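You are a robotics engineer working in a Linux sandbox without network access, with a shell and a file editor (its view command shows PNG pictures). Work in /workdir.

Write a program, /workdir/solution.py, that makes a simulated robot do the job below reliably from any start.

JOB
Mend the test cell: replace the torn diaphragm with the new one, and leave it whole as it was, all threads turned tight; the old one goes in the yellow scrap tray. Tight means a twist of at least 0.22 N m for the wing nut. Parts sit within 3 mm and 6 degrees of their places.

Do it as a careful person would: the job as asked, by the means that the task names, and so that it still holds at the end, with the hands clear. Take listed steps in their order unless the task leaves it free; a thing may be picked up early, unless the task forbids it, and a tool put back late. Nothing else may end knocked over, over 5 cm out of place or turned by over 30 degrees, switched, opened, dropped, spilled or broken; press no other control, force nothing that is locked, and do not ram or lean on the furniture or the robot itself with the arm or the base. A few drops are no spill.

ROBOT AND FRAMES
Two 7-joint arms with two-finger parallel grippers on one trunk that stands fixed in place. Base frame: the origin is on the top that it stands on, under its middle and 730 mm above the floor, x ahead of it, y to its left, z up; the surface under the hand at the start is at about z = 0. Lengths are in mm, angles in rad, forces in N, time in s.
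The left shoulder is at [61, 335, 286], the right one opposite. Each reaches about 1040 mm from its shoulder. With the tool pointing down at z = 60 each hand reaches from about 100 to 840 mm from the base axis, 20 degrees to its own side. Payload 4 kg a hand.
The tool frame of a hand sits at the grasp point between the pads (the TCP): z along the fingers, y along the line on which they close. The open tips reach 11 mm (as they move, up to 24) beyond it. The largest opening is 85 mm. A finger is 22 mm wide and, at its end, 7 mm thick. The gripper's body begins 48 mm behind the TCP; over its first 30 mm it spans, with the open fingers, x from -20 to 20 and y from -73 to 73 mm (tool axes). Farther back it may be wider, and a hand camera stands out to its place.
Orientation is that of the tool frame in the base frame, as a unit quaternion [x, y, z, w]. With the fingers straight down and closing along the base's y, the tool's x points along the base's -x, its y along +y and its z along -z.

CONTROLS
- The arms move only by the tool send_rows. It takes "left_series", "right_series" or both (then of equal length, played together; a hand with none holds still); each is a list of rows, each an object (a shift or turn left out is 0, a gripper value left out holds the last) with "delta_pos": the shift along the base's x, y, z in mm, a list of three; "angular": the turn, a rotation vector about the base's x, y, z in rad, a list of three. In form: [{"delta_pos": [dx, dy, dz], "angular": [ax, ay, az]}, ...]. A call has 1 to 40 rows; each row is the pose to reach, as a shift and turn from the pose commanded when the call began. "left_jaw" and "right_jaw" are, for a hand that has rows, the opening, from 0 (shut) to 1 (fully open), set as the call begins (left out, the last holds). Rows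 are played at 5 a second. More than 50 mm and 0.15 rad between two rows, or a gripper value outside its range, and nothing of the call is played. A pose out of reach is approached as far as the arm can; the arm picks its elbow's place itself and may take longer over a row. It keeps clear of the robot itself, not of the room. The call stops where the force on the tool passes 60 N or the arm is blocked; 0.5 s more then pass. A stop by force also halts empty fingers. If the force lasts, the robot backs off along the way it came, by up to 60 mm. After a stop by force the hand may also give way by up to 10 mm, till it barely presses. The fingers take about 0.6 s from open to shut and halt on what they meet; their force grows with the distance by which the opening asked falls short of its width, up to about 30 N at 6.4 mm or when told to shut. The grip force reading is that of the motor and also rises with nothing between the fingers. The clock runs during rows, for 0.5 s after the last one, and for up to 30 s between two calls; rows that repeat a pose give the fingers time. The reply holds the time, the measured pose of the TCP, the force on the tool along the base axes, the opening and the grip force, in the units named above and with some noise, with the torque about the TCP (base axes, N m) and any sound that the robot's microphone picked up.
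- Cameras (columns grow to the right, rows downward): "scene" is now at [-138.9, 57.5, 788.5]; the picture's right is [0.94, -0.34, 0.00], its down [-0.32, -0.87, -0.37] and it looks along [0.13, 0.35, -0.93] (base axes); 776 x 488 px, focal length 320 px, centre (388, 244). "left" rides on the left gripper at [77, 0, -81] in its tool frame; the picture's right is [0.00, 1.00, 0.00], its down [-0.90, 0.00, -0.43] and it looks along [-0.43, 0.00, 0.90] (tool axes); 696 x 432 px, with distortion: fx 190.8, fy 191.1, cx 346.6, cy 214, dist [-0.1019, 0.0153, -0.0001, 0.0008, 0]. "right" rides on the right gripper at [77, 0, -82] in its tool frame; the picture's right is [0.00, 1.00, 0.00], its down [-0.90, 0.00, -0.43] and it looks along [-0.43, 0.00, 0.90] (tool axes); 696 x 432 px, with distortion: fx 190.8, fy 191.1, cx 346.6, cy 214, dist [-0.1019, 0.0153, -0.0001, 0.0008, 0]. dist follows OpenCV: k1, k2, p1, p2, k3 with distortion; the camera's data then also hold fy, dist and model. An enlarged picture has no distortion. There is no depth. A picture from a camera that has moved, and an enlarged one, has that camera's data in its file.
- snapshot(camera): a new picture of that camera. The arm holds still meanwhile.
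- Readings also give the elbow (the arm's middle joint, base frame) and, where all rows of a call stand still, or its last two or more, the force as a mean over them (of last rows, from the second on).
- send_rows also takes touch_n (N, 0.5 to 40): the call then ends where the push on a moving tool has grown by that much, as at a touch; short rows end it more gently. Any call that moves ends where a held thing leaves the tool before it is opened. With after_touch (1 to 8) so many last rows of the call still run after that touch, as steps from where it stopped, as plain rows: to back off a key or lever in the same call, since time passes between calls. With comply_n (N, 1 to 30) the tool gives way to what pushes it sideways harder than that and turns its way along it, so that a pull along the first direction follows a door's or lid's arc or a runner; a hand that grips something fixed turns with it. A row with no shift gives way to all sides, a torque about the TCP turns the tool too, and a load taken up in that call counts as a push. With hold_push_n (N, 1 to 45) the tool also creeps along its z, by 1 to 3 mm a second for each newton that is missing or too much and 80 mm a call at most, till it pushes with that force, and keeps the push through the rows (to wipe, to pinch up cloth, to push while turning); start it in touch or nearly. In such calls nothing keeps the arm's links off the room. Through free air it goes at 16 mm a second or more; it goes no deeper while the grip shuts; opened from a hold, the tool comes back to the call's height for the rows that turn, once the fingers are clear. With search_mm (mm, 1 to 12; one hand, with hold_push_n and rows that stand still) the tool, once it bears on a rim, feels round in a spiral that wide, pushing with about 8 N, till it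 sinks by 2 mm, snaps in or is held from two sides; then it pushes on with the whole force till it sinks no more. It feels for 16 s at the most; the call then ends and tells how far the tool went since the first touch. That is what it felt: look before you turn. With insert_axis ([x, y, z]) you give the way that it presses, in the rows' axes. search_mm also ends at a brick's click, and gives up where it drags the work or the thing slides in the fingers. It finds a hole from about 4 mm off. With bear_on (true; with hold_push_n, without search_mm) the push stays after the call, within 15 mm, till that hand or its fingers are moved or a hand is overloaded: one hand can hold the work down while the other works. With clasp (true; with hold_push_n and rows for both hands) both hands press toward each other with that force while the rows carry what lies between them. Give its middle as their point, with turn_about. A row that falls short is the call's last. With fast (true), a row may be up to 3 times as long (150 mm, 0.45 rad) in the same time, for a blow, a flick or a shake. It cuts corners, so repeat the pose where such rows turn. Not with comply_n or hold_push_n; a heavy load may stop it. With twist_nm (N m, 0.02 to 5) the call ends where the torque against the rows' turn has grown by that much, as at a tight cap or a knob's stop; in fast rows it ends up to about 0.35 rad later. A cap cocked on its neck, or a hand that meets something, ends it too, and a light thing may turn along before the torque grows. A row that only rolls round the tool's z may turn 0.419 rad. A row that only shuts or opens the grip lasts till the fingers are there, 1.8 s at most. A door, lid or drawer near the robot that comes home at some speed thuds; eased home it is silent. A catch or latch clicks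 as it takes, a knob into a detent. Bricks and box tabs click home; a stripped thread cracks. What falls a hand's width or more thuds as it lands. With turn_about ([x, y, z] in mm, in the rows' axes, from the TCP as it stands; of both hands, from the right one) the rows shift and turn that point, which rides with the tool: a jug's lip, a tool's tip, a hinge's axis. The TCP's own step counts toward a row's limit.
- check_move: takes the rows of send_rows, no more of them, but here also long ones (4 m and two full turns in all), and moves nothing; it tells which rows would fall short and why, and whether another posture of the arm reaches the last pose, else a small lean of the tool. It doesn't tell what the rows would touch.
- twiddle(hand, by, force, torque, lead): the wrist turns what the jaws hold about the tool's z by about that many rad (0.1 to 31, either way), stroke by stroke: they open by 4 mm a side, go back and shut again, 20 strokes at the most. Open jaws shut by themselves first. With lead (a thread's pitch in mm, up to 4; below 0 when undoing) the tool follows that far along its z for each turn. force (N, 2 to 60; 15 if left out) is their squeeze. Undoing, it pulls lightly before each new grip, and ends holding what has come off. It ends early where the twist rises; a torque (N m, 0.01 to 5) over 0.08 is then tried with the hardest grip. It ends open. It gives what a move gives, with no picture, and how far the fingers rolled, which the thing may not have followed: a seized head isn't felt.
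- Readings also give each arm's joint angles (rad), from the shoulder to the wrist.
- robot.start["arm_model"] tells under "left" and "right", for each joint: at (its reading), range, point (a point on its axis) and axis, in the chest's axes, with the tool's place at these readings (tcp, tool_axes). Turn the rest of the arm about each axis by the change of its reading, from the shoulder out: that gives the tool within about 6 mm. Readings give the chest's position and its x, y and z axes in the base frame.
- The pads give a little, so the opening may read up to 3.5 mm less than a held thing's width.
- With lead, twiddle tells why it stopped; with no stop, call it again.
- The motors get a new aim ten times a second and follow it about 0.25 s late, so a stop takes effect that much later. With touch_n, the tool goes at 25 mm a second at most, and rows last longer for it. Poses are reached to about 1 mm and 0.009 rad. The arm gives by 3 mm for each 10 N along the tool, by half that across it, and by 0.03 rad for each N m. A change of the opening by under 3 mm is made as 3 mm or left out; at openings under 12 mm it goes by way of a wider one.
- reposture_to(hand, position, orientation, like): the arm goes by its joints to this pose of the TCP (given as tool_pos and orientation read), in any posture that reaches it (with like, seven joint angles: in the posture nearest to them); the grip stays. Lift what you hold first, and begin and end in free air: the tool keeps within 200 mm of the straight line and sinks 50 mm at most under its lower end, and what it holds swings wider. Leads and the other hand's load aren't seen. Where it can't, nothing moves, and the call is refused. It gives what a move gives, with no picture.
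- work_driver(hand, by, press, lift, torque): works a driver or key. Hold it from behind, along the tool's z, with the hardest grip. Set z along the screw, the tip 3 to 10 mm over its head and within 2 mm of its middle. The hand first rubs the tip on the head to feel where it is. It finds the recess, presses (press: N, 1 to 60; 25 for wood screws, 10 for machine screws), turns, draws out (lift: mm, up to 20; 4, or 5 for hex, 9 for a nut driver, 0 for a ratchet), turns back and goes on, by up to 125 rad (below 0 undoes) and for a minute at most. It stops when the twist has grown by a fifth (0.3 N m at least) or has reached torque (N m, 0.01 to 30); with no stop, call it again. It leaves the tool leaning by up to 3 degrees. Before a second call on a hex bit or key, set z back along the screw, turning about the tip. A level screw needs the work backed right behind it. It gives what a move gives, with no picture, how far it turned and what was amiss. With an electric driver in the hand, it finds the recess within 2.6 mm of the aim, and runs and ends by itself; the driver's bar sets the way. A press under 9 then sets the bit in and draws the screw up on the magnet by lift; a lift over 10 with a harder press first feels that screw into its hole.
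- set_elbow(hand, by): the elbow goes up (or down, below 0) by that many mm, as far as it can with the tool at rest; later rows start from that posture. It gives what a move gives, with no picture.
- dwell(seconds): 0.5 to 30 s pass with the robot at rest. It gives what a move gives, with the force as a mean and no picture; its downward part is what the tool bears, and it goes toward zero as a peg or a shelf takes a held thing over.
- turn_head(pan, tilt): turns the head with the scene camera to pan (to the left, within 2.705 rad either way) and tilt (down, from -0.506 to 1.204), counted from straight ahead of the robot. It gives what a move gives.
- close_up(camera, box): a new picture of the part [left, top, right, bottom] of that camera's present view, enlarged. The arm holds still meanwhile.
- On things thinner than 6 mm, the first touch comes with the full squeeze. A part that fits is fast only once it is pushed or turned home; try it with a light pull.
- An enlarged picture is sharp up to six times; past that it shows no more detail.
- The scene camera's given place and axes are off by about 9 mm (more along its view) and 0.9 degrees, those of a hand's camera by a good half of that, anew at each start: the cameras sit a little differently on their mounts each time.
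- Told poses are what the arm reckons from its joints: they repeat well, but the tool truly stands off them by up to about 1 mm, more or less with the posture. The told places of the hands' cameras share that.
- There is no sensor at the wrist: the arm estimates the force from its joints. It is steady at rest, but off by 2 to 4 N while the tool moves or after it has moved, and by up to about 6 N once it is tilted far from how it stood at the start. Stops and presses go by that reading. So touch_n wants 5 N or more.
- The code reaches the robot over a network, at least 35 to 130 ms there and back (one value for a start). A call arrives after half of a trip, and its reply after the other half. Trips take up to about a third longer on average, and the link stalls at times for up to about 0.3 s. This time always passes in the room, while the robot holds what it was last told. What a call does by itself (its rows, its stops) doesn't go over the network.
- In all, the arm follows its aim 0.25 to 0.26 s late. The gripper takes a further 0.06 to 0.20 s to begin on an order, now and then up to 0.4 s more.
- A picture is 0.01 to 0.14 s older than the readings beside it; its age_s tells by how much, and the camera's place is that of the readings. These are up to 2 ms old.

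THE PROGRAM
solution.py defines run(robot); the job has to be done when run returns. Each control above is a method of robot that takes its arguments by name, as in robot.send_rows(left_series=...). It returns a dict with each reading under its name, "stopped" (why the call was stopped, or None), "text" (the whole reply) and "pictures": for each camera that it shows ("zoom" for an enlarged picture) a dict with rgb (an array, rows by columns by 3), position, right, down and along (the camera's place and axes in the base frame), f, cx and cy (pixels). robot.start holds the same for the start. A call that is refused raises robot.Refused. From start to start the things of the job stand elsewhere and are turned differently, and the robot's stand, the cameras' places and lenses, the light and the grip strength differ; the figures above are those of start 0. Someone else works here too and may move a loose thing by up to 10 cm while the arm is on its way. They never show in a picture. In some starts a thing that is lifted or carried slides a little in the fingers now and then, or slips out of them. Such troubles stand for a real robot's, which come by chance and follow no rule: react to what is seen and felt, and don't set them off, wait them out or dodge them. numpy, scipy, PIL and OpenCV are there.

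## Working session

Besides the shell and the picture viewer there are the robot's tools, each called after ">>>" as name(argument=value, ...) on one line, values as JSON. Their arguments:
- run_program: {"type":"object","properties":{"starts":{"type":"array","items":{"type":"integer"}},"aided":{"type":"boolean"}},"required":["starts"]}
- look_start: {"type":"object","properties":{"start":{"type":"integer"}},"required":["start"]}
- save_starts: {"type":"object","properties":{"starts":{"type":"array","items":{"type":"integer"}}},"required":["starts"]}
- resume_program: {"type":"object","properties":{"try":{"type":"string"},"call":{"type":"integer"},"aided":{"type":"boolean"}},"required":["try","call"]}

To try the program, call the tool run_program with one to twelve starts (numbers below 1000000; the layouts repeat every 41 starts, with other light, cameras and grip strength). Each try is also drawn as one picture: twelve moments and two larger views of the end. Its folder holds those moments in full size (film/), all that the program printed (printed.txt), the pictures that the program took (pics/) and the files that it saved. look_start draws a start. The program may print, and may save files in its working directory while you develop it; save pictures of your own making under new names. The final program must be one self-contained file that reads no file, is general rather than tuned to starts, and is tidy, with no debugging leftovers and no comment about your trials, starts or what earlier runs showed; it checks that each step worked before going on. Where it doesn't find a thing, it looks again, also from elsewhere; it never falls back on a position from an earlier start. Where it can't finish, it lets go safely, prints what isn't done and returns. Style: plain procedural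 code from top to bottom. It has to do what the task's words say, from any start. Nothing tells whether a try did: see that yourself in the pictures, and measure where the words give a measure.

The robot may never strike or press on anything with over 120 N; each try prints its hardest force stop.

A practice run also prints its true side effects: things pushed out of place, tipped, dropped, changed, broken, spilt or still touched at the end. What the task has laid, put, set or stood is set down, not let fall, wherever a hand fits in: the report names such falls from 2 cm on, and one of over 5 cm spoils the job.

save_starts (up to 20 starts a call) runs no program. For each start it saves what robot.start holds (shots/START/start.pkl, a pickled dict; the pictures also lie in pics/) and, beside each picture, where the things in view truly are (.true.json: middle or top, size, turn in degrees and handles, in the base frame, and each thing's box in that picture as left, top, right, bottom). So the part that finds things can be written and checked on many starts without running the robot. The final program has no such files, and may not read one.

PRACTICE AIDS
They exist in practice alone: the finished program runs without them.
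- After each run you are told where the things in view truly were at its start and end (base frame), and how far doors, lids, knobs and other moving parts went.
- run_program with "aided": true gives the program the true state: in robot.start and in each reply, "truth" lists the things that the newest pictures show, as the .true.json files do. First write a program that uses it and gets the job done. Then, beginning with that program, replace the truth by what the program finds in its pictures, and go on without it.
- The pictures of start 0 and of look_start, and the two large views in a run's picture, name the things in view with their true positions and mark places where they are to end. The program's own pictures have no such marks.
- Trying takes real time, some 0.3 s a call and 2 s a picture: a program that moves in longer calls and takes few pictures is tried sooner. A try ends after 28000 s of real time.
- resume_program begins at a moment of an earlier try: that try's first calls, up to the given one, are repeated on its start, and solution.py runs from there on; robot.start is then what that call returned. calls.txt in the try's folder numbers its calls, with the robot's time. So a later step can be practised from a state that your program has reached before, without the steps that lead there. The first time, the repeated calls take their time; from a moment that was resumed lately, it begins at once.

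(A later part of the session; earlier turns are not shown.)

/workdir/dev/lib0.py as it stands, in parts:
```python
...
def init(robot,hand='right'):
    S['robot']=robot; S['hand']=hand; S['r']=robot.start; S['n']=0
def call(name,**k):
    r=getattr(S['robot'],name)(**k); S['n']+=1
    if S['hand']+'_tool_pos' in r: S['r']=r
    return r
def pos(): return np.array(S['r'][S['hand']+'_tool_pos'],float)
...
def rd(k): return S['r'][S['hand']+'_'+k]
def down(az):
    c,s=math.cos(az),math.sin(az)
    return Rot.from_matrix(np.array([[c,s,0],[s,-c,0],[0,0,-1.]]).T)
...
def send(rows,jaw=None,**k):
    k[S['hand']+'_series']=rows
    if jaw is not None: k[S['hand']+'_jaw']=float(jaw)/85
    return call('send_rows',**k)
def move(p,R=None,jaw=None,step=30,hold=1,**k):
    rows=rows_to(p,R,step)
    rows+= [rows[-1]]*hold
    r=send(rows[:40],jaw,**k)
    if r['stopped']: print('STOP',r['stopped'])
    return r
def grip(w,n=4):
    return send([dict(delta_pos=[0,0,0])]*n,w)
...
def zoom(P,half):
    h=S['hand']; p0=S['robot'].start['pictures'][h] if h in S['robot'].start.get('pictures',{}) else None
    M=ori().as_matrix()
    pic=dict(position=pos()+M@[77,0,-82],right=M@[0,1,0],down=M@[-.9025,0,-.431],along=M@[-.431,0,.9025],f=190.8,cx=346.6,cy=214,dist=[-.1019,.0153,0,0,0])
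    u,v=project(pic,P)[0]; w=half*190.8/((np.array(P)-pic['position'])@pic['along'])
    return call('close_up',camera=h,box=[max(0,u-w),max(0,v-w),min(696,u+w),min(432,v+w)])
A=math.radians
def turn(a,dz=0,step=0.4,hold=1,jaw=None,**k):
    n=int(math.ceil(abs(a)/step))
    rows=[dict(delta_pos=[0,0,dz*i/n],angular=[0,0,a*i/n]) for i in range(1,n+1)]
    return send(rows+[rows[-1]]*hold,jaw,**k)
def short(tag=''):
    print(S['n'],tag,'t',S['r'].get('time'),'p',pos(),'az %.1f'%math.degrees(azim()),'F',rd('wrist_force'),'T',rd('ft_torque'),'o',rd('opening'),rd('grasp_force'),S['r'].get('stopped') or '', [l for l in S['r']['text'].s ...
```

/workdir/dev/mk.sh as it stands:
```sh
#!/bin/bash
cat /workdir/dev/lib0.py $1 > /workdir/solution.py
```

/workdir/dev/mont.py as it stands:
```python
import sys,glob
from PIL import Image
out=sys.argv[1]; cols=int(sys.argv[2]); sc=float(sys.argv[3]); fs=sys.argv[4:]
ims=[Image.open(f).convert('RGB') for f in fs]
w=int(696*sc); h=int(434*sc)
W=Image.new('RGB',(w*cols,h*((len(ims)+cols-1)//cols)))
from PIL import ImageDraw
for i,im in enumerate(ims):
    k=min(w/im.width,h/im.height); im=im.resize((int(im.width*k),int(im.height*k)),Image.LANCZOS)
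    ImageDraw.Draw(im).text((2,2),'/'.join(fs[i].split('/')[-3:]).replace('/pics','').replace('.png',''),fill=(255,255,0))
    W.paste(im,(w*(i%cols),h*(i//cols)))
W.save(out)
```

```bash
cd /workdir; d=$(ls -d runs/* | tail -1); echo $d; grep -v "274.0, 274.0" $d/printed.txt | sed "s/'size': [^]]*],//" | cut -c1-200
```

```text
runs/007_start1
4  t 8.3 p [178.3 178.  130.3] az 45.0 F [-0.8, -0.2, 2.0] T [0.08, -0.05, 0.21] o 50.4 0.0  
5  t 9.5 p [178.5 178.1  99.2] az 45.0 F [-1.9, -0.5, 1.5] T [-0.18, -0.25, 0.27] o 50.4 0.1  
6 grip t 11.5 p [178.5 178.2  99.2] az 45.0 F [-1.8, -0.3, 1.6] T [-0.16, -0.23, 0.24] o 7.9 34.9  
dict_keys(['stopped', 'text', 'time', 'left_tool_pos', 'left_orientation', 'left_wrist_force', 'left_mean force', 'left_ft_torque', 'left_opening', 'left_grasp_force', 'left_joint angles', 'left_elbow
    {'name': 'wing nut', 'centre': [178.0, 178.0, 75.0],  'yaw': -135.0, 'tilt': 0, 'foot_top_z': [61.0, 89.0]}
8 turn t 12.7 p [178.5 178.3  99.2] az 47.3 F [-2.0, 0.2, 1.4] T [-0.18, -0.07, -0.12] o 7.9 34.9  
9 turn t 13.9 p [178.5 178.3  99.2] az 50.2 F [-2.7, -0.5, 1.4] T [-0.02, -0.32, -0.11] o 7.9 35.3  
10 turn t 15.1 p [178.5 178.3  99.2] az 53.1 F [-2.2, -0.2, 1.0] T [-0.1, -0.18, 0.03] o 7.9 34.7  
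11 turn t 16.3 p [178.5 178.3  99.2] az 56.2 F [-2.8, -0.3, 0.4] T [0.0, -0.28, -0.07] o 7.9 34.7  
12 turn t 17.4 p [178.5 178.3  99.2] az 58.9 F [-2.2, 0.7, 0.7] T [-0.03, -0.15, -0.16] o 7.9 34.9  
13 turn t 18.6 p [178.5 178.3  99.3] az 61.8 F [-0.9, -0.1, 0.8] T [0.05, -0.06, 0.03] o 7.9 34.3  
14 turn t 20.5 p [178.1 178.3  99.5] az 135.1 F [-0.8, 0.3, 1.9] T [-0.17, -0.06, 0.3] o 7.9 35.1  
    {'name': 'cell cover', 'centre': [226.0, 226.0, 72.0],  'yaw': -135.0, 'tilt': 0, 'foot_top_z': [53.0, 91.0]}
    {'name': 'wing nut', 'centre': [178.0, 178.0, 75.0],  'yaw': -45.0, 'tilt': 0, 'foot_top_z': [61.0, 89.0]}
18 grip t 27.4 p [178.1 178.3  99.3] az -45.0 F [-3.0, -2.6, 0.5] T [0.1, -0.26, 0.1] o 7.9 34.7  
19 turn t 30.7 p [178.3 178.1  99.8] az 135.0 F [-0.3, -1.7, 0.8] T [0.08, 0.26, -0.03] o 7.9 34.5  
    {'name': 'cell cover', 'centre': [226.0, 226.0, 72.0],  'yaw': -135.0, 'tilt': 0, 'foot_top_z': [53.0, 91.0]}
    {'name': 'wing nut', 'centre': [178.0, 178.0, 76.0],  'yaw': 135.0, 'tilt': 0, 'foot_top_z': [62.0, 90.0]}
23 grip t 37.7 p [178.3 178.1 100.2] az -45.0 F [-1.0, 0.3, 0.3] T [0.03, -0.27, 0.13] o 7.9 35.4  
24 turn t 41.0 p [178.4 178.4 101. ] az 135.2 F [-1.3, 0.3, 1.1] T [0.09, -0.05, 0.36] o 7.9 35.1  
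    {'name': 'cell cover', 'centre': [226.0, 226.0, 72.0],  'yaw': -135.0, 'tilt': 0, 'foot_top_z': [53.0, 91.0]}
    {'name': 'wing nut', 'centre': [178.0, 178.0, 76.0],  'yaw': -45.0, 'tilt': 0, 'foot_top_z': [62.0, 91.0]}
28 grip t 48.2 p [178.3 178.1 101.3] az -44.9 F [-0.6, 1.1, 1.0] T [-0.16, -0.24, 0.12] o 7.9 34.6  
29 turn t 51.5 p [178.1 178.3 101.9] az 135.1 F [-0.5, -0.6, 0.9] T [0.04, 0.05, 0.08] o 7.9 35.5  
    {'name': 'cell cover', 'centre': [226.0, 226.0, 72.0],  'yaw': -135.0, 'tilt': 0, 'foot_top_z': [53.0, 91.0]}
    {'name': 'wing nut', 'centre': [178.0, 178.0, 77.0],  'yaw': 135.0, 'tilt': 0, 'foot_top_z': [63.0, 91.0]}
33 grip t 59.0 p [178.1 178.2 102. ] az -45.0 F [-1.1, 1.2, 1.4] T [-0.08, -0.24, -0.13] o 7.9 35.1  
34 turn t 62.1 p [178.3 178.  102.6] az 135.5 F [-4.1, -0.5, -3.2] T [0.02, 0.12, 0.06] o 7.9 34.8  
    {'name': 'cell cover', 'centre': [226.0, 226.0, 72.0],  'yaw': -135.0, 'tilt': 0, 'foot_top_z': [53.0, 91.0]}
    {'name': 'wing nut', 'centre': [178.0, 178.0, 78.0],  'yaw': -45.0, 'tilt': 0, 'foot_top_z': [64.0, 92.0]}
38 grip t 70.0 p [178.  178.3 103.1] az -45.0 F [-1.9, -0.3, 1.8] T [-0.09, -0.25, 0.17] o 7.9 34.3  
39 turn t 73.1 p [178.6 178.1 103.6] az 135.4 F [-5.1, -0.4, -2.7] T [0.0, -0.31, 0.04] o 7.9 34.8  
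    {'name': 'cell cover', 'centre': [226.0, 226.0, 72.0],  'yaw': -135.0, 'tilt': 0, 'foot_top_z': [53.0, 91.0]}
    {'name': 'wing nut', 'centre': [178.0, 178.0, 78.0],  'yaw': 135.0, 'tilt': 0, 'foot_top_z': [64.0, 92.0]}
43 grip t 80.3 p [178.  178.6 104.1] az -44.9 F [-1.2, 0.3, 1.3] T [-0.16, -0.01, 0.06] o 7.9 35.3  
44 turn t 83.5 p [178.5 177.9 104.7] az 135.4 F [-3.5, -1.3, -0.1] T [0.07, 0.06, 0.14] o 7.9 34.6  
    {'name': 'cell cover', 'centre': [226.0, 226.0, 72.0],  'yaw': -135.0, 'tilt': 0, 'foot_top_z': [53.0, 91.0]}
    {'name': 'wing nut', 'centre': [178.0, 178.0, 79.0],  'yaw': -45.0, 'tilt': 0, 'foot_top_z': [65.0, 93.0]}
48 grip t 90.2 p [178.4 177.9 105.3] az -45.0 F [0.3, -2.6, 0.8] T [0.01, 0.16, 0.15] o 7.9 34.6  
49 turn t 93.3 p [177.8 178.5 105.9] az 135.1 F [-2.1, 0.2, 1.2] T [-0.04, 0.08, 0.19] o 7.9 34.3  
    {'name': 'cell cover', 'centre': [226.0, 226.0, 72.0],  'yaw': -135.0, 'tilt': 0, 'foot_top_z': [53.0, 91.0]}
    {'name': 'wing nut', 'centre': [178.0, 178.0, 80.0],  'yaw': 135.0, 'tilt': 0, 'foot_top_z': [66.0, 94.0]}
53 grip t 100.3 p [177.8 178.6 106.3] az -45.0 F [0.6, 1.5, 0.7] T [-0.08, 0.06, 0.03] o 7.9 34.3  
54 turn t 103.5 p [178.7 177.9 107. ] az 135.4 F [-4.5, 0.2, -0.6] T [-0.16, -0.25, 0.24] o 7.9 34.6  
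    {'name': 'cell cover', 'centre': [226.0, 226.0, 72.0],  'yaw': -135.0, 'tilt': 0, 'foot_top_z': [53.0, 91.0]}
    {'name': 'wing nut', 'centre': [178.0, 178.0, 80.0],  'yaw': -45.0, 'tilt': 0, 'foot_top_z': [66.0, 94.0]}
58 grip t 110.3 p [178.3 178.2 106.8] az -44.8 F [-1.7, 0.1, 0.9] T [-0.26, -0.06, 0.29] o 7.9 34.7  
59 turn t 113.5 p [178.5 178.1 107.3] az 135.5 F [-5.1, 0.7, -1.7] T [-0.16, -0.19, 0.06] o 7.9 34.8  
    {'name': 'cell cover', 'centre': [226.0, 226.0, 72.0],  'yaw': -135.0, 'tilt': 0, 'foot_top_z': [53.0, 91.0]}
    {'name': 'wing nut', 'centre': [178.0, 178.0, 81.0],  'yaw': 135.0, 'tilt': 0, 'foot_top_z': [67.0, 95.0]}
63 grip t 120.5 p [178.4 178.1 108.3] az -45.0 F [-0.3, 1.1, 0.1] T [-0.28, -0.1, 0.02] o 7.9 34.6  
64 turn t 123.6 p [178.1 178.4 109. ] az 135.5 F [-4.3, -0.1, -2.5] T [0.04, -0.27, -0.04] o 7.9 34.4  
    {'name': 'cell cover', 'centre': [226.0, 226.0, 72.0],  'yaw': -135.0, 'tilt': 0, 'foot_top_z': [53.0, 91.0]}
    {'name': 'wing nut', 'centre': [178.0, 178.0, 81.0],  'yaw': -45.0, 'tilt': 0, 'foot_top_z': [67.0, 96.0]}
```

```bash
cd /workdir; cat >> dev/lib0.py <<'E'
import builtins
_LOG=open('log.txt','w')
def print(*a,**k):
    builtins.print(*a,**k,file=_LOG); _LOG.flush()
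def truth(r,names=None,near=None):
    for t in r.get('truth',[]):
        if 'hose' in t['name'] or 'tray' in t['name'] or 'leaf' in t['name'] or t['name'] in ('stud cap','square bung','blanking plug','cable grommet'): continue
        if near is not None and np.linalg.norm(np.array(t.get('centre',t.get('top')))[:2]-near[:2])>30: continue
        if names is None or t['name'] in names: print('   ',*[v for k,v in t.items() if k!='box'])
E
cat > dev/e3.py <<'E'
def run(robot):
    init(robot)
    c=np.array([226.3,226.3,0]); u=np.array([1,1,0])/2**.5
    n=c-68*u
    short()
    for k in range(10):
        z=pos()[2]
        r=send([dict(delta_pos=[0,0,i]) for i in (1,2,3,3,3)]); short('pull')
        if pos()[2]>z+2.5 and abs(rd('wrist_force')[2])<4: 
            print('maybe free')
            r=zoom(n+[0,0,70],30); truth(r,['wing nut'],n)
            r=send([dict(delta_pos=[0,0,i]) for i in (2,4,6,8,10,10)],touch_n=10); short('pull')
            if not r['stopped']: break
            move([*n[:2],z])
        else: send([dict(delta_pos=[0,0,i]) for i in (-3,-3)])
        grip(55)
        turn(-np.pi); 
        grip(0); 
        turn(np.pi,dz=.625,hold=2); short('turn')
        r=zoom(n+[0,0,70],30); truth(r,['wing nut'],n)
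    move(pos()+[0,0,20]); short()
    r=zoom(n+[0,0,85],35); truth(r,['wing nut'],n)
E
dev/mk.sh dev/e3.py; tail -3 runs/007_start1/calls.txt
```

```text
63 120.5 s send_rows
64 123.6 s send_rows
65 123.7 s close_up
```

>>> resume_program(try="007_start1", call=64, aided=true)

```text
start 1: the program ran to its end; ended at 166 s after 26 calls; force stops 0; side effects: tc nut1 is still touched; picture: runs/008_start1/film.png
truly, at the start (base frame, mm): new diaphragm middle [81.0, 86.0, 10.0], turned -63.0 degrees; clamp ring middle [226.0, 226.0, 46.0], turned -135.0 degrees; cell cover middle [226.0, 226.0, 72.0], turned -135.0 degrees; wing nut middle [274.0, 274.0, 75.0], turned -135.0 degrees; wing nut middle [178.0, 178.0, 75.0], turned -135.0 degrees; yellow scrap tray top [392.0, 350.0, 4.0], turned -135.0 degrees; leaflet middle [418.0, 64.0, 133.0], turned -127.0 degrees; scrap tray middle [392.0, 350.0, 14.0], turned -135.0 degrees; air hose middle [459.0, 657.0, 3.0]; air hose middle [530.0, 587.0, 3.0]
truly, at the end (base frame, mm): new diaphragm middle [81.0, 86.0, 10.0], turned -63.0 degrees; clamp ring middle [226.0, 226.0, 46.0], turned -135.0 degrees; cell cover middle [226.0, 226.0, 72.0], turned -135.0 degrees; wing nut middle [274.0, 274.0, 75.0], turned -135.0 degrees; wing nut middle [177.0, 178.0, 116.0], turned 135.0 degrees; yellow scrap tray top [392.0, 350.0, 4.0], turned -135.0 degrees; leaflet middle [418.0, 64.0, 133.0], turned -127.0 degrees; scrap tray middle [392.0, 350.0, 14.0], turned -135.0 degrees; stud cap middle [-102.0, -42.0, 12.0], turned -133.0 degrees; stud cap middle [-148.0, 4.0, 12.0], turned -125.0 degrees; cable grommet middle [-194.0, 51.0, 15.0], turned -127.0 degrees; air hose middle [459.0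, 657.0, 3.0]; air hose middle [530.0, 587.0, 3.0]; square bung middle [-150.0, -90.0, 9.0], turned -125.0 degrees
```

```bash
cd /workdir; d=$(ls -d runs/* | tail -1); echo $d; ls $d; cat $d/log.txt
```

```text
runs/008_start1
calls.txt
film
film.png
log.txt
pics
printed.txt
solution.py
0  t 123.6 p [178.1 178.4 108.9] az 135.5 F [-4.3, -0.1, -2.5] T [0.04, -0.27, -0.04] o 7.9 35.1  
1 pull t 125.2 p [178.1 178.4 108.9] az 135.5 F [-4.4, 1.7, -8.0] T [0.05, -0.25, -0.04] o 7.9 34.9  
6 turn t 136.2 p [178.4 178.2 109.5] az 135.5 F [-4.8, 0.1, 1.8] T [-0.02, -0.13, -0.02] o 7.9 35.0  
    wing nut [178.0, 178.0, 82.0] [38.0, 19.0, 28.0] 135.0 0 [68.0, 96.0]
8 pull t 137.9 p [178.4 178.2 109.5] az 135.5 F [-4.9, 1.7, -3.7] T [-0.08, -0.16, 0.02] o 7.9 34.7  
13 turn t 148.7 p [178.7 178.5 110.9] az 135.4 F [-3.8, -1.2, 0.6] T [0.11, 0.18, -0.07] o 7.9 35.1  
    wing nut [179.0, 178.0, 83.0] [38.0, 19.0, 28.0] -45.0 0 [69.0, 97.0]
15 pull t 150.3 p [178.3 178.  113.4] az 135.1 F [0.0, 0.1, -0.8] T [0.04, 0.22, 0.04] o 7.9 35.0  
20 turn t 161.3 p [179.  178.  110.9] az 135.2 F [-1.8, -2.5, 1.5] T [-0.13, 0.07, 0.11] o 7.9 34.8  
    wing nut [178.0, 179.0, 83.0] [38.0, 19.0, 28.0] 135.0 0 [69.0, 97.0]
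22 pull t 163.0 p [178.6 178.  113.6] az 135.0 F [-0.5, 0.7, 1.7] T [-0.13, 0.03, 0.18] o 7.9 35.1  
maybe free
    wing nut [178.0, 179.0, 86.0] [38.0, 19.0, 28.0] 135.0 0 [72.0, 100.0]
24 pull t 164.9 p [178.2 178.1 123.8] az 134.8 F [-0.9, -0.5, -0.1] T [0.12, -0.02, -0.02] o 7.9 34.0  
25  t 165.8 p [178.  177.8 144.2] az 134.9 F [-1.5, 0.5, 0.8] T [-0.11, -0.09, 0.25] o 7.9 34.6  
    wing nut [177.0, 178.0, 116.0] [38.0, 19.0, 28.0] 135.0 0 [102.0, 130.0]
```

```bash
cd /workdir; ls -la --time-style=full-iso runs/00[5-8]*/calls.txt runs/00[5-8]*/solution.py dev/e*.py; python3 dev/mont.py pics/m.png 2 1 $(ls runs/008_start1/pics/*zoom.png | tail -n 2)
```

```text
-rw-r--r-- 1 agent agent  687 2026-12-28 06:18:49.584019776 +0000 dev/e1.py
-rw-r--r-- 1 agent agent  806 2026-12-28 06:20:25.399301314 +0000 dev/e2.py
-rw-r--r-- 1 agent agent  864 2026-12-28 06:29:16.676497904 +0000 dev/e3.py
-rw-r--r-- 1 agent agent  171 1970-01-01 00:00:00.000000000 +0000 runs/005_start0/calls.txt
-rw-r--r-- 1 agent agent  583 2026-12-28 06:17:10.180436697 +0000 runs/005_start0/solution.py
-rw-r--r-- 1 agent agent  274 1970-01-01 00:00:00.000000000 +0000 runs/006_start1/calls.txt
-rw-r--r-- 1 agent agent 3611 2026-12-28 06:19:14.060536683 +0000 runs/006_start1/solution.py
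-rw-r--r-- 1 agent agent 1287 1970-01-01 00:00:00.000000000 +0000 runs/007_start1/calls.txt
-rw-r--r-- 1 agent agent 4273 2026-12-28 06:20:54.877559373 +0000 runs/007_start1/solution.py
-rw-r--r-- 1 agent agent 1808 1970-01-01 00:00:00.000000000 +0000 runs/008_start1/calls.txt
-rw-r--r-- 1 agent agent 4883 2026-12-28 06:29:48.275323536 +0000 runs/008_start1/solution.py
```

View /workdir/pics/m.png

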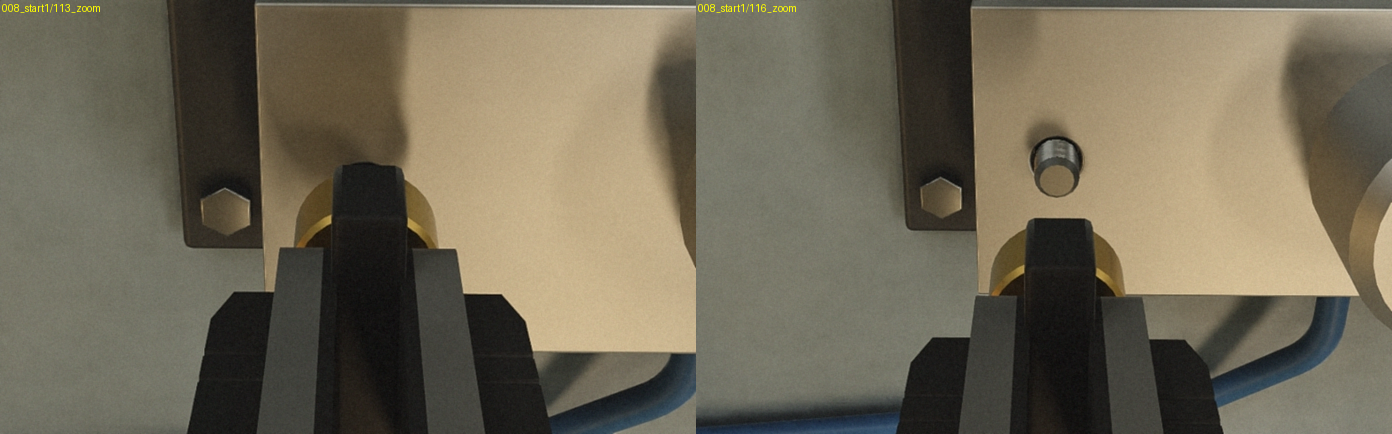

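```bash
cd /workdir; cat >> dev/lib0.py <<'E'
U=np.array([1,1,0])/2**.5; V=np.array([-1,1,0])/2**.5; Z=np.array([0,0,1.])
def T(r,name): return [t for t in r['truth'] if t['name']==name]
def roll(a,dz=0,pre=0,jaw=None,post=0,step=0.41,**k):
    n=int(math.ceil(abs(a)/step))
    rows=[dict(delta_pos=[0,0,0])]*pre+[dict(delta_pos=[0,0,dz*i/n],angular=[0,0,a*i/n]) for i in range(1,n+1)]
    return send(rows+[rows[-1]]*post,jaw,**k)
def park(p,z,jaw):
    move([*pos()[:2],150],hold=0); move([*p[:2],150],hold=0,step=45); move([*p[:2],z+6],hold=0)
    send([dict(delta_pos=[0,0,-i*2]) for i in range(1,8)],touch_n=6); short('parked')
    grip(jaw,2); move([*p[:2],150],hold=0,step=45)
E
cat > dev/e4.py <<'E'
def run(robot):
    init(robot)
    c=np.array([226.3,226.3,0])
    key=T(robot.start,'new diaphragm')[0]['centre'][1]
    mode={86:'crank',103:'twid',93:'fast'}[int(key)]
    move(pos()+[0,0,370-pos()[2]],hold=0)
    move([300,200,365],down(A(135)),hold=0)
    move([226,226,250],down(A(45)),hold=0)
    n=c-68*U
    if mode=='twid':
        move(n+[0,0,130],down(A(-45)),jaw=55)
        move(n+[0,0,99]); short()
        r=call('twiddle',hand='right',by=-12.0,force=25,lead=-1.25); print(r['text'])
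        r=zoom(n+[0,0,70],30); truth(r,['wing nut'],n)
        return
    if mode=='fast':
        move(n+[0,0,130],down(A(45)),jaw=50)
        move(n+[0,0,99]); short()
        roll(np.pi/2,pre=3,jaw=0); short()
        for k in range(2):
            roll(-np.pi,pre=2,jaw=50,step=1.2,fast=True); short('back')
            roll(np.pi,dz=.625,pre=3,jaw=0,step=1.2,fast=True); short('fwd')
        r=zoom(n+[0,0,70],30); truth(r,['wing nut'],n)
        grip(0)
        for k in range(3):
            r=roll(-np.pi,dz=-.625,pre=3,jaw=0,twist_nm=0.3); short('tighten'); 
            if r['stopped']: break
            roll(np.pi,pre=2,jaw=50); short('back')
        r=zoom(n+[0,0,70],30); truth(r,['wing nut'],n)
        for k in range(10):
            roll(-0.05,post=2); short('more')
            r=zoom(n+[0,0,70],30); truth(r,['wing nut'],n)
        return
    for s,pk in ((-1,430*U+110*V),(1,480*U+110*V)):
        n=c+s*68*U
        move(n+[0,0,130],down(A(45)),jaw=30,hold=0)
        move(n+[0,0,99],hold=0); 
        roll(np.pi/2,pre=3,jaw=0); short()
        grip(30,2); move(n+[0,0,125],hold=0)
        a0=A(45)
        e=lambda a: np.array([math.cos(a),math.sin(a),0])
        move(n+21*e(a0)+[0,0,125],down(A(45)),jaw=0,hold=0)
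        move(n+21*e(a0)+[0,0,104],hold=0); short()
        for k in range(2):
            rows=[dict(delta_pos=(21*(e(a0+A(30)*i)-e(a0))+[0,0,1.25*i/12]).tolist()) for i in range(1,25)]
            send(rows); short('crank')
            r=zoom(n+[0,0,70],40); t=[t for t in T(r,'wing nut') if np.linalg.norm(np.array(t['centre'])-n-[0,0,80])<20][0]; print(t)
        move([*pos()[:2],130],hold=0)
        w=A((t['yaw']+90)%180-90)
        move(n+[0,0,130],down(w),jaw=50,hold=0)
        move(n+[0,0,99+t['centre'][2]-75],hold=0)
        roll(A(135)-w,dz=0.4,pre=3,jaw=0)
        for k in range(8):
            roll(-np.pi,pre=2,jaw=50); 
            roll(np.pi,dz=.625,pre=3,jaw=0); short('fwd')
            if k>=3:
                z=pos()[2]; send([dict(delta_pos=[0,0,i]) for i in (2,4,4)]); short('pull')
                if pos()[2]>z+2.8: break
                send([dict(delta_pos=[0,0,-4])])
        park(pk,38,30)
    move(c+[0,0,150],down(A(45)),jaw=65,hold=0)
    move(c+[0,0,92],hold=0); grip(0,3); short('cover')
    move(c+[0,0,112]); short(); r=call('snapshot',camera='right'); truth(r)
    move(c+[0,0,150]); short(); r=call('snapshot',camera='right'); truth(r)
    park(150*U+95*V,39,65)
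    move(c-77*U+[0,0,150]); r=zoom(c+[0,0,60],50); truth(r)
    move(c+[0,0,150],down(A(135))); r=zoom(c+[0,0,60],50); truth(r)
    move(c+[0,0,150]+60*V); r=zoom(c+[0,0,60],50); truth(r)
E
dev/mk.sh dev/e4.py
```

```text
(no output)
```

>>> run_program(starts=[1,8,9], aided=true)

```text
start 1: the program ran to its end; ended at 181 s after 82 calls; force stops 0; side effects: none; picture: runs/009_start1/film.png
truly, at the start (base frame, mm): new diaphragm middle [81.0, 86.0, 10.0], turned -63.0 degrees; clamp ring middle [226.0, 226.0, 46.0], turned -135.0 degrees; cell cover middle [226.0, 226.0, 72.0], turned -135.0 degrees; wing nut middle [274.0, 274.0, 75.0], turned -135.0 degrees; wing nut middle [178.0, 178.0, 75.0], turned -135.0 degrees; yellow scrap tray top [392.0, 350.0, 4.0], turned -135.0 degrees; leaflet middle [418.0, 64.0, 133.0], turned -127.0 degrees; scrap tray middle [392.0, 350.0, 14.0], turned -135.0 degrees; air hose middle [459.0, 657.0, 3.0]; air hose middle [530.0, 587.0, 3.0]
truly, at the end (base frame, mm): new diaphragm middle [81.0, 86.0, 10.0], turned -63.0 degrees; clamp ring middle [226.0, 226.0, 46.0], turned -135.0 degrees; piston middle [226.0, 226.0, 52.0], turned -135.0 degrees; spring middle [226.0, 226.0, 60.0], turned -135.0 degrees; spring cap middle [226.0, 226.0, 78.0], turned -135.0 degrees; cell cover middle [40.0, 175.0, 19.0], turned -134.0 degrees; wing nut middle [294.0, 393.0, 8.0], turned 151.0 degrees; wing nut middle [226.0, 383.0, 14.0], turned 135.0 degrees; torn diaphragm middle [226.0, 226.0, 45.0], turned -135.0 degrees; yellow scrap tray top [392.0, 350.0, 4.0], turned -135.0 degrees; scrap tray middle [392.0, 350.0, 14.0], turned -135.0 degrees; leaflet middle [418.0, 64.0, 133.0], turned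 -127.0 degrees; air hose middle [459.0, 657.0, 3.0]; air hose middle [530.0, 587.0, 3.0]; stud cap middle [-102.0, -42.0, 12.0], turned -133.0 degrees; stud cap middle [-148.0, 4.0, 12.0], turned -125.0 degrees

start 8: the program ran to its end; ended at 80 s after 7 calls; force stops 0; side effects: none; picture: runs/009_start8/film.png
truly, at the start (base frame, mm): new diaphragm middle [85.0, 103.0, 10.0], turned 98.0 degrees; clamp ring middle [226.0, 226.0, 46.0], turned -135.0 degrees; cell cover middle [226.0, 226.0, 72.0], turned -135.0 degrees; wing nut middle [274.0, 274.0, 75.0], turned -135.0 degrees; wing nut middle [178.0, 178.0, 75.0], turned -135.0 degrees; yellow scrap tray top [392.0, 350.0, 4.0], turned -135.0 degrees; leaflet middle [454.0, 57.0, 133.0], turned -138.0 degrees; scrap tray middle [392.0, 350.0, 14.0], turned -135.0 degrees; air hose middle [459.0, 657.0, 3.0]; air hose middle [530.0, 587.0, 3.0]; hose plug middle [542.0, 708.0, 8.0], turned -19.0 degrees; hose plug middle [511.0, 740.0, 8.0], turned 122.0 degrees; hose plug middle [581.0, 669.0, 8.0], turned 103.0 degrees; hose plug middle [612.0, 638.0, 8.0], turned -32.0 degrees
truly, at the end (base frame, mm): new diaphragm middle [85.0, 103.0, 10.0], turned 98.0 degrees; clamp ring middle [226.0, 226.0, 46.0], turned -135.0 degrees; cell cover middle [226.0, 226.0, 72.0], turned -135.0 degrees; wing nut middle [274.0, 274.0, 75.0], turned -135.0 degrees; wing nut middle [178.0, 178.0, 77.0], turned -168.0 degrees; yellow scrap tray top [392.0, 350.0, 4.0], turned -135.0 degrees; scrap tray middle [392.0, 350.0, 14.0], turned -135.0 degrees; leaflet middle [454.0, 57.0, 133.0], turned -138.0 degrees; blanking plug middle [-55.0, -89.0, 12.0], turned -146.0 degrees;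 stud cap middle [-102.0, -42.0, 12.0], turned -133.0 degrees; stud cap middle [-148.0, 4.0, 12.0], turned -125.0 degrees; air hose middle [459.0, 657.0, 3.0]; air hose middle [530.0, 587.0, 3.0]; cable grommet middle [-194.0, 51.0, 15.0], turned -127.0 degrees; gaiter middle [-105.0, -137.0, 18.0], turned -137.0 degrees; square bung middle [-150.0, -90.0, 9.0], turned -125.0 degrees

start 9: the program crashed; ended at 13 s after 7 calls; force stops 0; side effects: tc nut1 is still touched; picture: runs/009_start9/film.png
truly, at the start (base frame, mm): new diaphragm middle [85.0, 93.0, 10.0], turned 174.0 degrees; clamp ring middle [226.0, 226.0, 46.0], turned -135.0 degrees; cell cover middle [226.0, 226.0, 72.0], turned -135.0 degrees; wing nut middle [274.0, 274.0, 75.0], turned -135.0 degrees; wing nut middle [178.0, 178.0, 75.0], turned -135.0 degrees; yellow scrap tray top [392.0, 350.0, 4.0], turned -135.0 degrees; leaflet middle [419.0, 21.0, 133.0], turned -131.0 degrees; scrap tray middle [392.0, 350.0, 14.0], turned -135.0 degrees; air hose middle [459.0, 657.0, 3.0]; air hose middle [530.0, 587.0, 3.0]
truly, at the end (base frame, mm): new diaphragm middle [85.0, 93.0, 10.0], turned 174.0 degrees; clamp ring middle [226.0, 226.0, 46.0], turned -135.0 degrees; cell cover middle [226.0, 226.0, 72.0], turned -135.0 degrees; wing nut middle [274.0, 274.0, 75.0], turned -135.0 degrees; wing nut middle [178.0, 178.0, 75.0], turned -45.0 degrees; yellow scrap tray top [392.0, 350.0, 4.0], turned -135.0 degrees; leaflet middle [419.0, 21.0, 133.0], turned -131.0 degrees; scrap tray middle [392.0, 350.0, 14.0], turned -135.0 degrees; blanking plug middle [-55.0, -89.0, 12.0], turned -146.0 degrees; stud cap middle [-102.0, -42.0, 12.0], turned -133.0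 degrees; stud cap middle [-148.0, 4.0, 12.0], turned -125.0 degrees; cable grommet middle [-194.0, 51.0, 15.0], turned -127.0 degrees; air hose middle [459.0, 657.0, 3.0]; air hose middle [530.0, 587.0, 3.0]; gaiter middle [-105.0, -137.0, 18.0], turned -137.0 degrees; square bung middle [-55.0, -183.0, 9.0], turned -141.0 degrees
Traceback (most recent call last):
  File "solution.py", line 101, in run
    roll(-np.pi,pre=2,jaw=50,step=1.2,fast=True); short('back')
    ~~~~^^^^^^^^^^^^^^^^^^^^^^^^^^^^^^^^^^^^^^^^
  File "solution.py", line 76, in roll
    return send(rows+[rows[-1]]*post,jaw,**k)
  File "solution.py", line 27, in send
    return call('send_rows',**k)
  File "solution.py", line 8, in call
    r=getattr(S['robot'],name)(**k); S['n']+=1
Refused: row 3 steps farther than a row can; nothing moved
```

```bash
cd /workdir; for d in $(ls -d runs/* | tail -3); do echo $d; grep -v "^left_\|^chest\|^head" $d/log.txt | cut -c1-220; done
```

```text
runs/009_start1
6  t 11.3 p [178.1 178.2  99.2] az 135.5 F [-3.4, -0.8, 2.7] T [-0.19, -0.29, 0.07] o 7.9 35.1  
10  t 17.2 p [193.6 192.8 103.3] az 45.2 F [-0.3, 0.7, 1.5] T [0.06, -0.06, 0.08] o 0.0 28.3  
11 crank t 22.6 p [194.4 192.9 106.3] az 45.2 F [-0.2, -1.1, 2.8] T [0.17, -0.28, -0.06] o 0.0 28.5  
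{'name': 'wing nut', 'centre': [178.0, 178.0, 78.0], 'size': [38.0, 19.0, 28.0], 'yaw': -86.0, 'tilt': 0, 'foot_top_z': [64.0, 92.0]}
13 crank t 28.0 p [194.6 192.6 108.7] az 45.2 F [0.7, -2.0, 2.3] T [0.2, -0.19, 0.09] o 0.0 28.1  
{'name': 'wing nut', 'centre': [178.0, 178.0, 80.0], 'size': [38.0, 19.0, 28.0], 'yaw': -86.0, 'tilt': 0, 'foot_top_z': [66.0, 94.0]}
20 fwd t 46.3 p [178.1 178.5 103.9] az 135.0 F [1.0, 2.9, 0.5] T [-0.02, -0.32, 0.01] o 7.9 34.9  
22 fwd t 54.2 p [178.  178.4 104.6] az 135.0 F [-0.3, 3.3, 1.1] T [0.28, -0.08, 0.15] o 7.9 34.9  
24 fwd t 62.6 p [178.2 178.2 105.7] az 135.2 F [-2.5, 2.1, 0.5] T [-0.04, -0.14, 0.13] o 7.9 34.3  
26 fwd t 69.8 p [179.2 177.6 106.5] az 135.1 F [-0.1, -0.8, 4.0] T [0.02, 0.03, 0.16] o 7.9 34.9  
27 pull t 71.8 p [178.5 178.1 109.6] az 135.0 F [0.0, -0.4, 0.9] T [0.0, -0.09, -0.05] o 7.9 34.5  
31 parked t 78.6 p [227.4 381.7  37.8] az 134.8 F [-0.4, 0.1, 2.0] T [-0.16, -0.2, 0.19] o 7.9 34.7 stopped in row 7 (right hand): the force on the tool changed by as much as was asked; the commanded pose now lies on the
36  t 88.2 p [274.6 274.3  99.2] az 135.3 F [0.2, -3.5, -0.3] T [-0.03, -0.26, 0.04] o 7.9 34.8  
40  t 94.1 p [289.5 289.7 104.6] az 45.0 F [-2.9, -1.2, 2.0] T [0.07, -0.29, 0.03] o 0.0 28.2  
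41 crank t 99.5 p [289.  289.2 105.5] az 44.8 F [0.2, -1.3, 3.4] T [0.03, 0.09, 0.04] o 0.0 28.2  
{'name': 'wing nut', 'centre': [274.0, 274.0, 78.0], 'size': [38.0, 19.0, 28.0], 'yaw': -80.0, 'tilt': 0, 'foot_top_z': [64.0, 92.0]}
43 crank t 105.0 p [289.5 289.6 108.8] az 44.8 F [0.5, -0.7, 2.5] T [0.19, 0.0, 0.14] o 0.0 28.8  
{'name': 'wing nut', 'centre': [274.0, 274.0, 80.0], 'size': [38.0, 19.0, 28.0], 'yaw': -82.0, 'tilt': 0, 'foot_top_z': [66.0, 94.0]}
50 fwd t 124.1 p [275.2 273.9 104.9] az 135.5 F [-1.4, -4.1, 0.7] T [-0.24, -0.05, 0.05] o 7.9 34.6  
52 fwd t 132.9 p [275.  273.5 105. ] az 135.4 F [-2.7, -6.3, 1.5] T [-0.05, -0.32, 0.07] o 7.9 34.9  
54 fwd t 141.8 p [275.3 274.  106.7] az 135.3 F [-2.2, -3.2, -0.7] T [-0.21, -0.26, 0.2] o 7.9 34.8  
56 fwd t 150.2 p [275.  274.1 106.2] az 135.1 F [0.3, -2.5, -0.3] T [-0.22, -0.13, 0.02] o 7.9 35.1  
57 pull t 151.4 p [273.5 275.3 109.9] az 134.9 F [-0.2, 0.0, 0.1] T [-0.06, -0.04, 0.09] o 7.9 34.7  
61 parked t 156.9 p [265.1 360.7 124.2] az 135.3 F [-1.1, 0.1, 1.8] T [-0.08, -0.02, 0.29] o 7.9 34.6  
66 cover t 165.1 p [225.5 226.6  92.2] az 44.9 F [-1.4, -0.5, 1.0] T [-0.02, -0.21, 0.18] o 44.0 34.5  
67  t 166.1 p [226.9 226.1 111.7] az 44.9 F [-1.5, 0.0, -2.4] T [-0.03, 0.04, -0.02] o 44.0 34.8  
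    new diaphragm [81.0, 86.0, 10.0] [55.0, 55.0, 19.0] -63.0 0 [0.0, 19.0]
    cell cover [227.0, 227.0, 91.0] [166.0, 58.0, 38.0] -135.0 0 [72.0, 110.0]
    wing nut [294.0, 393.0, 8.0] [38.0, 19.0, 28.0] 151.0 108 [-5.0, 21.0]
    wing nut [226.0, 383.0, 14.0] [38.0, 19.0, 28.0] 135.0 0 [0.0, 28.0]
69  t 167.4 p [225.7 226.1 150.1] az 44.9 F [-0.1, -1.1, -1.5] T [0.03, -0.02, 0.12] o 44.0 34.6  
    new diaphragm [81.0, 86.0, 10.0] [55.0, 55.0, 19.0] -63.0 0 [0.0, 19.0]
    cell cover [226.0, 227.0, 130.0] [166.0, 58.0, 38.0] -135.0 0 [111.0, 149.0]
    wing nut [294.0, 393.0, 8.0] [38.0, 19.0, 28.0] 151.0 108 [-5.0, 21.0]
    wing nut [226.0, 383.0, 14.0] [38.0, 19.0, 28.0] 135.0 0 [0.0, 28.0]
74 parked t 172.5 p [ 39.7 173.6  43.5] az 44.9 F [-0.8, 0.2, -0.9] T [-0.18, 0.04, 0.12] o 44.0 34.6 stopped in row 4 (right hand): the force on the tool changed by as much as was asked; the commanded pose now lies on t
    new diaphragm [81.0, 86.0, 10.0] [55.0, 55.0, 19.0] -63.0 0 [0.0, 19.0]
    clamp ring [226.0, 226.0, 46.0] [56.0, 56.0, 14.0] -135.0 0 [39.0, 53.0]
    spring cap [226.0, 226.0, 78.0] [32.0, 32.0, 16.0] -135.0 0 [70.0, 86.0]
    cell cover [40.0, 175.0, 19.0] [166.0, 58.0, 38.0] -134.0 0 [0.0, 38.0]
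    wing nut [294.0, 393.0, 8.0] [38.0, 19.0, 28.0] 151.0 108 [-5.0, 21.0]
    wing nut [226.0, 383.0, 14.0] [38.0, 19.0, 28.0] 135.0 0 [0.0, 28.0]
    torn diaphragm [226.0, 226.0, 45.0] [55.0, 55.0, 19.0] -135.0 0 [36.0, 55.0]
    new diaphragm [81.0, 86.0, 10.0] [55.0, 55.0, 19.0] -63.0 0 [0.0, 19.0]
    clamp ring [226.0, 226.0, 46.0] [56.0, 56.0, 14.0] -135.0 0 [39.0, 53.0]
    piston [226.0, 226.0, 52.0] [38.0, 38.0, 27.0] -135.0 0 [39.0, 66.0]
    spring [226.0, 226.0, 60.0] [32.0, 32.0, 30.0] -135.0 0 [45.0, 75.0]
    spring cap [226.0, 226.0, 78.0] [32.0, 32.0, 16.0] -135.0 0 [70.0, 86.0]
    cell cover [40.0, 175.0, 19.0] [166.0, 58.0, 38.0] -134.0 0 [0.0, 38.0]
    wing nut [294.0, 393.0, 8.0] [38.0, 19.0, 28.0] 151.0 108 [-5.0, 21.0]
    wing nut [226.0, 383.0, 14.0] [38.0, 19.0, 28.0] 135.0 0 [0.0, 28.0]
    torn diaphragm [226.0, 226.0, 45.0] [55.0, 55.0, 19.0] -135.0 0 [36.0, 55.0]
    new diaphragm [81.0, 86.0, 10.0] [55.0, 55.0, 19.0] -63.0 0 [0.0, 19.0]
    clamp ring [226.0, 226.0, 46.0] [56.0, 56.0, 14.0] -135.0 0 [39.0, 53.0]
    piston [226.0, 226.0, 52.0] [38.0, 38.0, 27.0] -135.0 0 [39.0, 66.0]
    spring [226.0, 226.0, 60.0] [32.0, 32.0, 30.0] -135.0 0 [45.0, 75.0]
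    spring cap [226.0, 226.0, 78.0] [32.0, 32.0, 16.0] -135.0 0 [70.0, 86.0]
    cell cover [40.0, 175.0, 19.0] [166.0, 58.0, 38.0] -134.0 0 [0.0, 38.0]
    wing nut [294.0, 393.0, 8.0] [38.0, 19.0, 28.0] 151.0 108 [-5.0, 21.0]
    wing nut [226.0, 383.0, 14.0] [38.0, 19.0, 28.0] 135.0 0 [0.0, 28.0]
    torn diaphragm [226.0, 226.0, 45.0] [55.0, 55.0, 19.0] -135.0 0 [36.0, 55.0]
runs/009_start8
5  t 11.6 p [179.3 178.4  99.6] az -45.0 F [0.7, 0.0, -1.2] T [-0.05, 0.05, 0.04] o 55.1 0.0  
time: 80.0
right_tool_pos: [178.4, 177.8, 103.0]
right_orientation: [0.634, 0.773, -0.002, -0.003]
right_wrist_force: [0.6, 1.0, -0.6]
right_mean force: [0.61, 0.95, -0.59]
right_ft_torque: [-0.3, 0.25, -0.18]
right_opening: 56.6
right_grasp_force: 0.1
right_joint angles: [1.213, 0.723, -0.204, 1.517, 0.161, 0.92, 0.302]
right_elbow: [161.9, -72.0, 601.9]
fingers rolled: -12.008
strokes: 6
    wing nut [178.0, 178.0, 77.0] [38.0, 19.0, 28.0] -168.0 0 [63.0, 91.0]
runs/009_start9
5  t 9.2 p [178.7 178.5  99. ] az 45.0 F [-0.5, 0.8, -1.8] T [-0.24, -0.23, 0.02] o 50.3 0.1  
6  t 12.5 p [177.5 178.5  99.1] az 134.9 F [-1.8, -0.2, -0.7] T [-0.32, -0.09, -0.05] o 8.2 32.1  
```

```bash
cd /workdir; python3 dev/mont.py pics/m.png 2 1 $(ls runs/009_start1/pics/*.png | tail -n 5) runs/009_start1/film/10*
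```

```text
(no output)
```

View /workdir/pics/m.png

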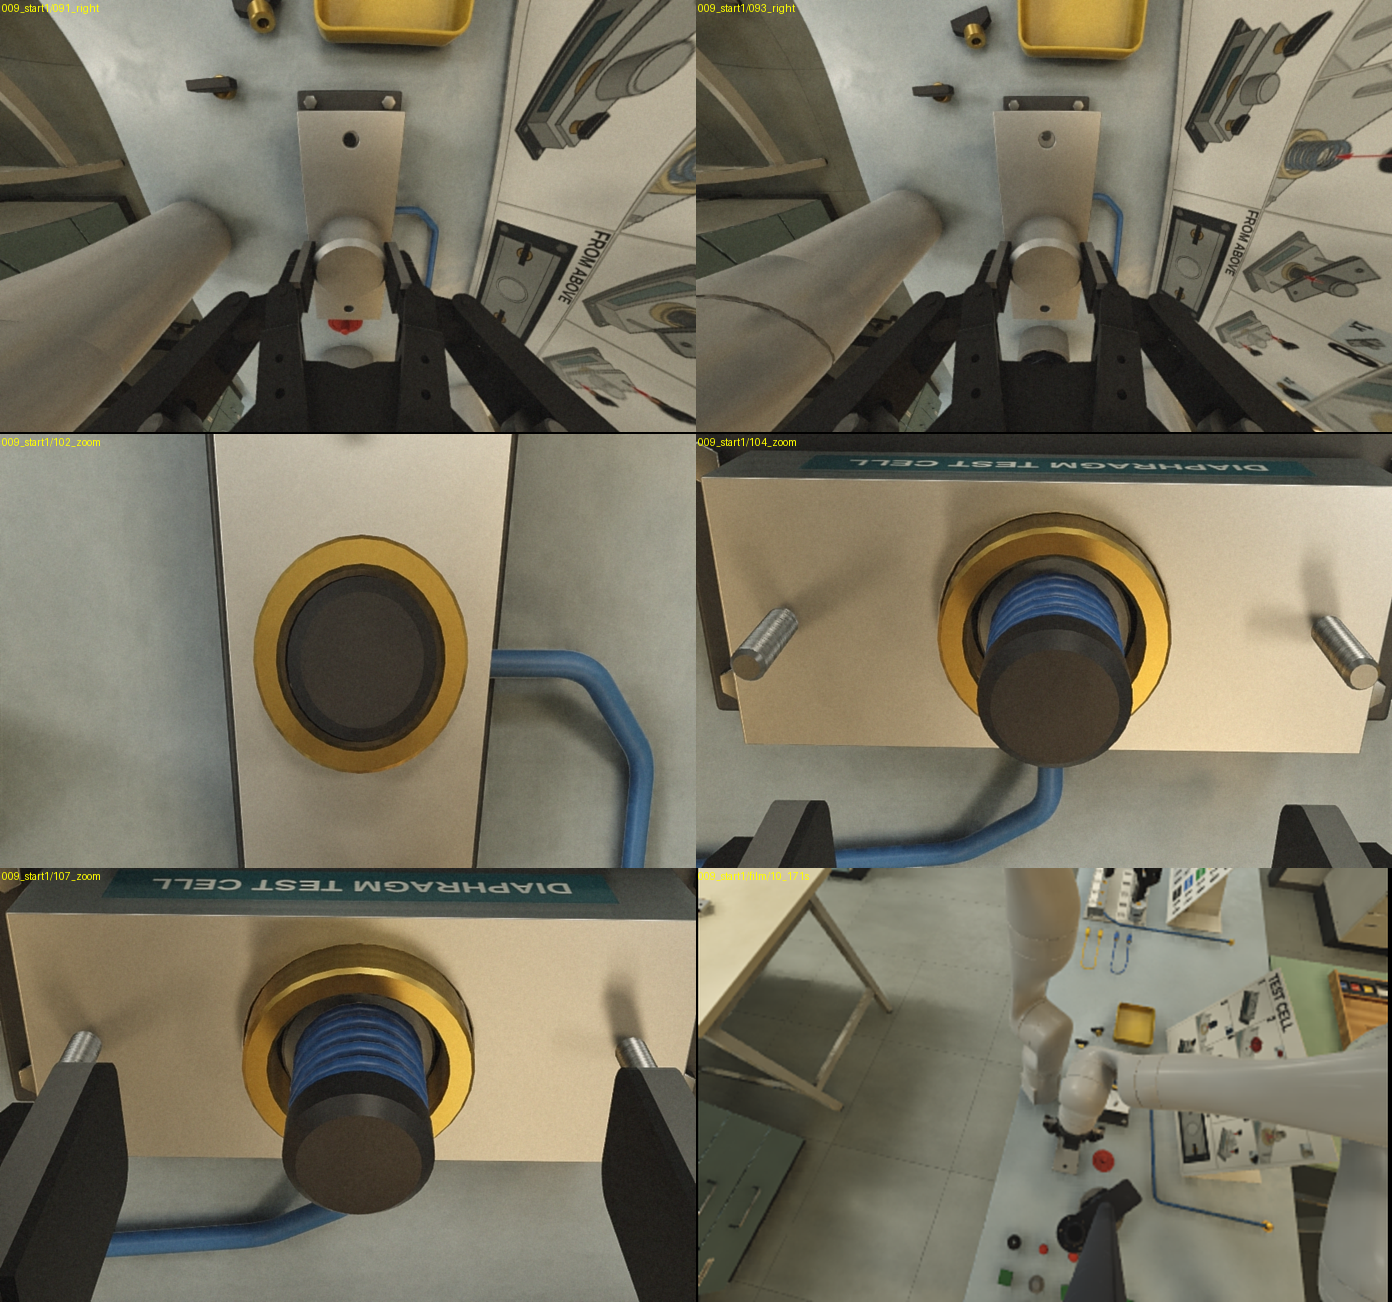

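```bash
cd /workdir; cat >> dev/lib0.py <<'E'
def go(p,R=None,jaw=None,tol=0.25):
    move(p,R,jaw,hold=0,step=45)
    for i in range(2):
        if np.linalg.norm(pos()-p)<tol: break
        move(p,R,hold=0)
def touch(depth,n=6,step=2):
    k=int(depth/step)
    return send([dict(delta_pos=[0,0,-i*step]) for i in range(1,k+1)],touch_n=n)
E
cat > dev/e5.py <<'E'
def run(robot):
    init(robot)
    c=np.array([226.3,226.3,0]); R=down(A(45))
    move(c+[0,0,150],R,hold=0)
    parts=[('spring cap',99.5,70,50,430*U+70*V,78),('spring',80.5,45,50,470*U+30*V-500*U+330*U-75*V-30*V+0*V,60),('piston',78.5,39,40,0,55),('clamp ring',65,39,72,0,46),('torn diaphragm',67,36,35,0,45)]
    spots=[370*U+85*V,420*U-100*V,370*U-105*V,300*U+85*V-0*U,170*U-25*V]
    spots=[385*U+85*V,430*U-95*V,380*U-110*V,310*U+88*V,178*U-15*V]
    for (name,zg,zb,jaw,_,zc),pk in zip(parts,spots):
        go(c+[0,0,zg+50],R,jaw)
        r=zoom(c+[0,0,zc],40); print(name,'hover',r['taken'])
        go(c+[0,0,zg],R); grip(0,2); short('grip '+name)
        move(c+[0,0,zg+60],hold=0); short('lifted')
        r=zoom(pos()+[0,0,zc-zg],30); truth(r,[name])
        go(pk+[0,0,140],R); go(pk+[0,0,zg-zb+5],R); touch(10); short('down')
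        grip(jaw,2); go(pk+[0,0,zg-zb+50],R)
        r=zoom(pk+[0,0,zc-zb],35); truth(r,[name])
        go(pk-77*U+[0,0,100],R)
        r=zoom(pk+[0,0,zc-zb],30)
        move([*pos()[:2],150],hold=0)
    go(c+[0,0,110],R,0); r=zoom(c+[0,0,40],50)
    go(c-77*U+[0,0,110],R); r=zoom(c+[0,0,40],50)
    go(c+45*U+[0,0,80],R); touch(20,step=1); short('body top shut')
    go(c+45*U+[0,0,80],R); go(c+[0,0,80],R); touch(26,step=1); short('recess shut')
    go(c+[0,0,120],R)
    p=250*U+85*V
    for w in (0,20,40,56,72,85):
        go(p+[0,0,max(32,pos()[2])],down(A(135)),w); go(p+[0,0,30]); touch(24,step=1); short('table %d'%w); move(p+[0,0,34],hold=0)
    go(p+[0,0,150],R)
E
sed -i 's#p=250\*U+85\*V#p=420*U+20*V+0*U; p=np.array([330.,190,0])#' dev/e5.py
sed -i 's#spots=\[385\*U+85\*V,430\*U-95\*V,380\*U-110\*V,310\*U+88\*V,178\*U-15\*V\]#spots=[385*U+85*V,480*U-125*V,430*U-100*V,310*U+88*V,180*U-15*V]#' dev/e5.py
dev/mk.sh dev/e5.py
```

```text
(no output)
```

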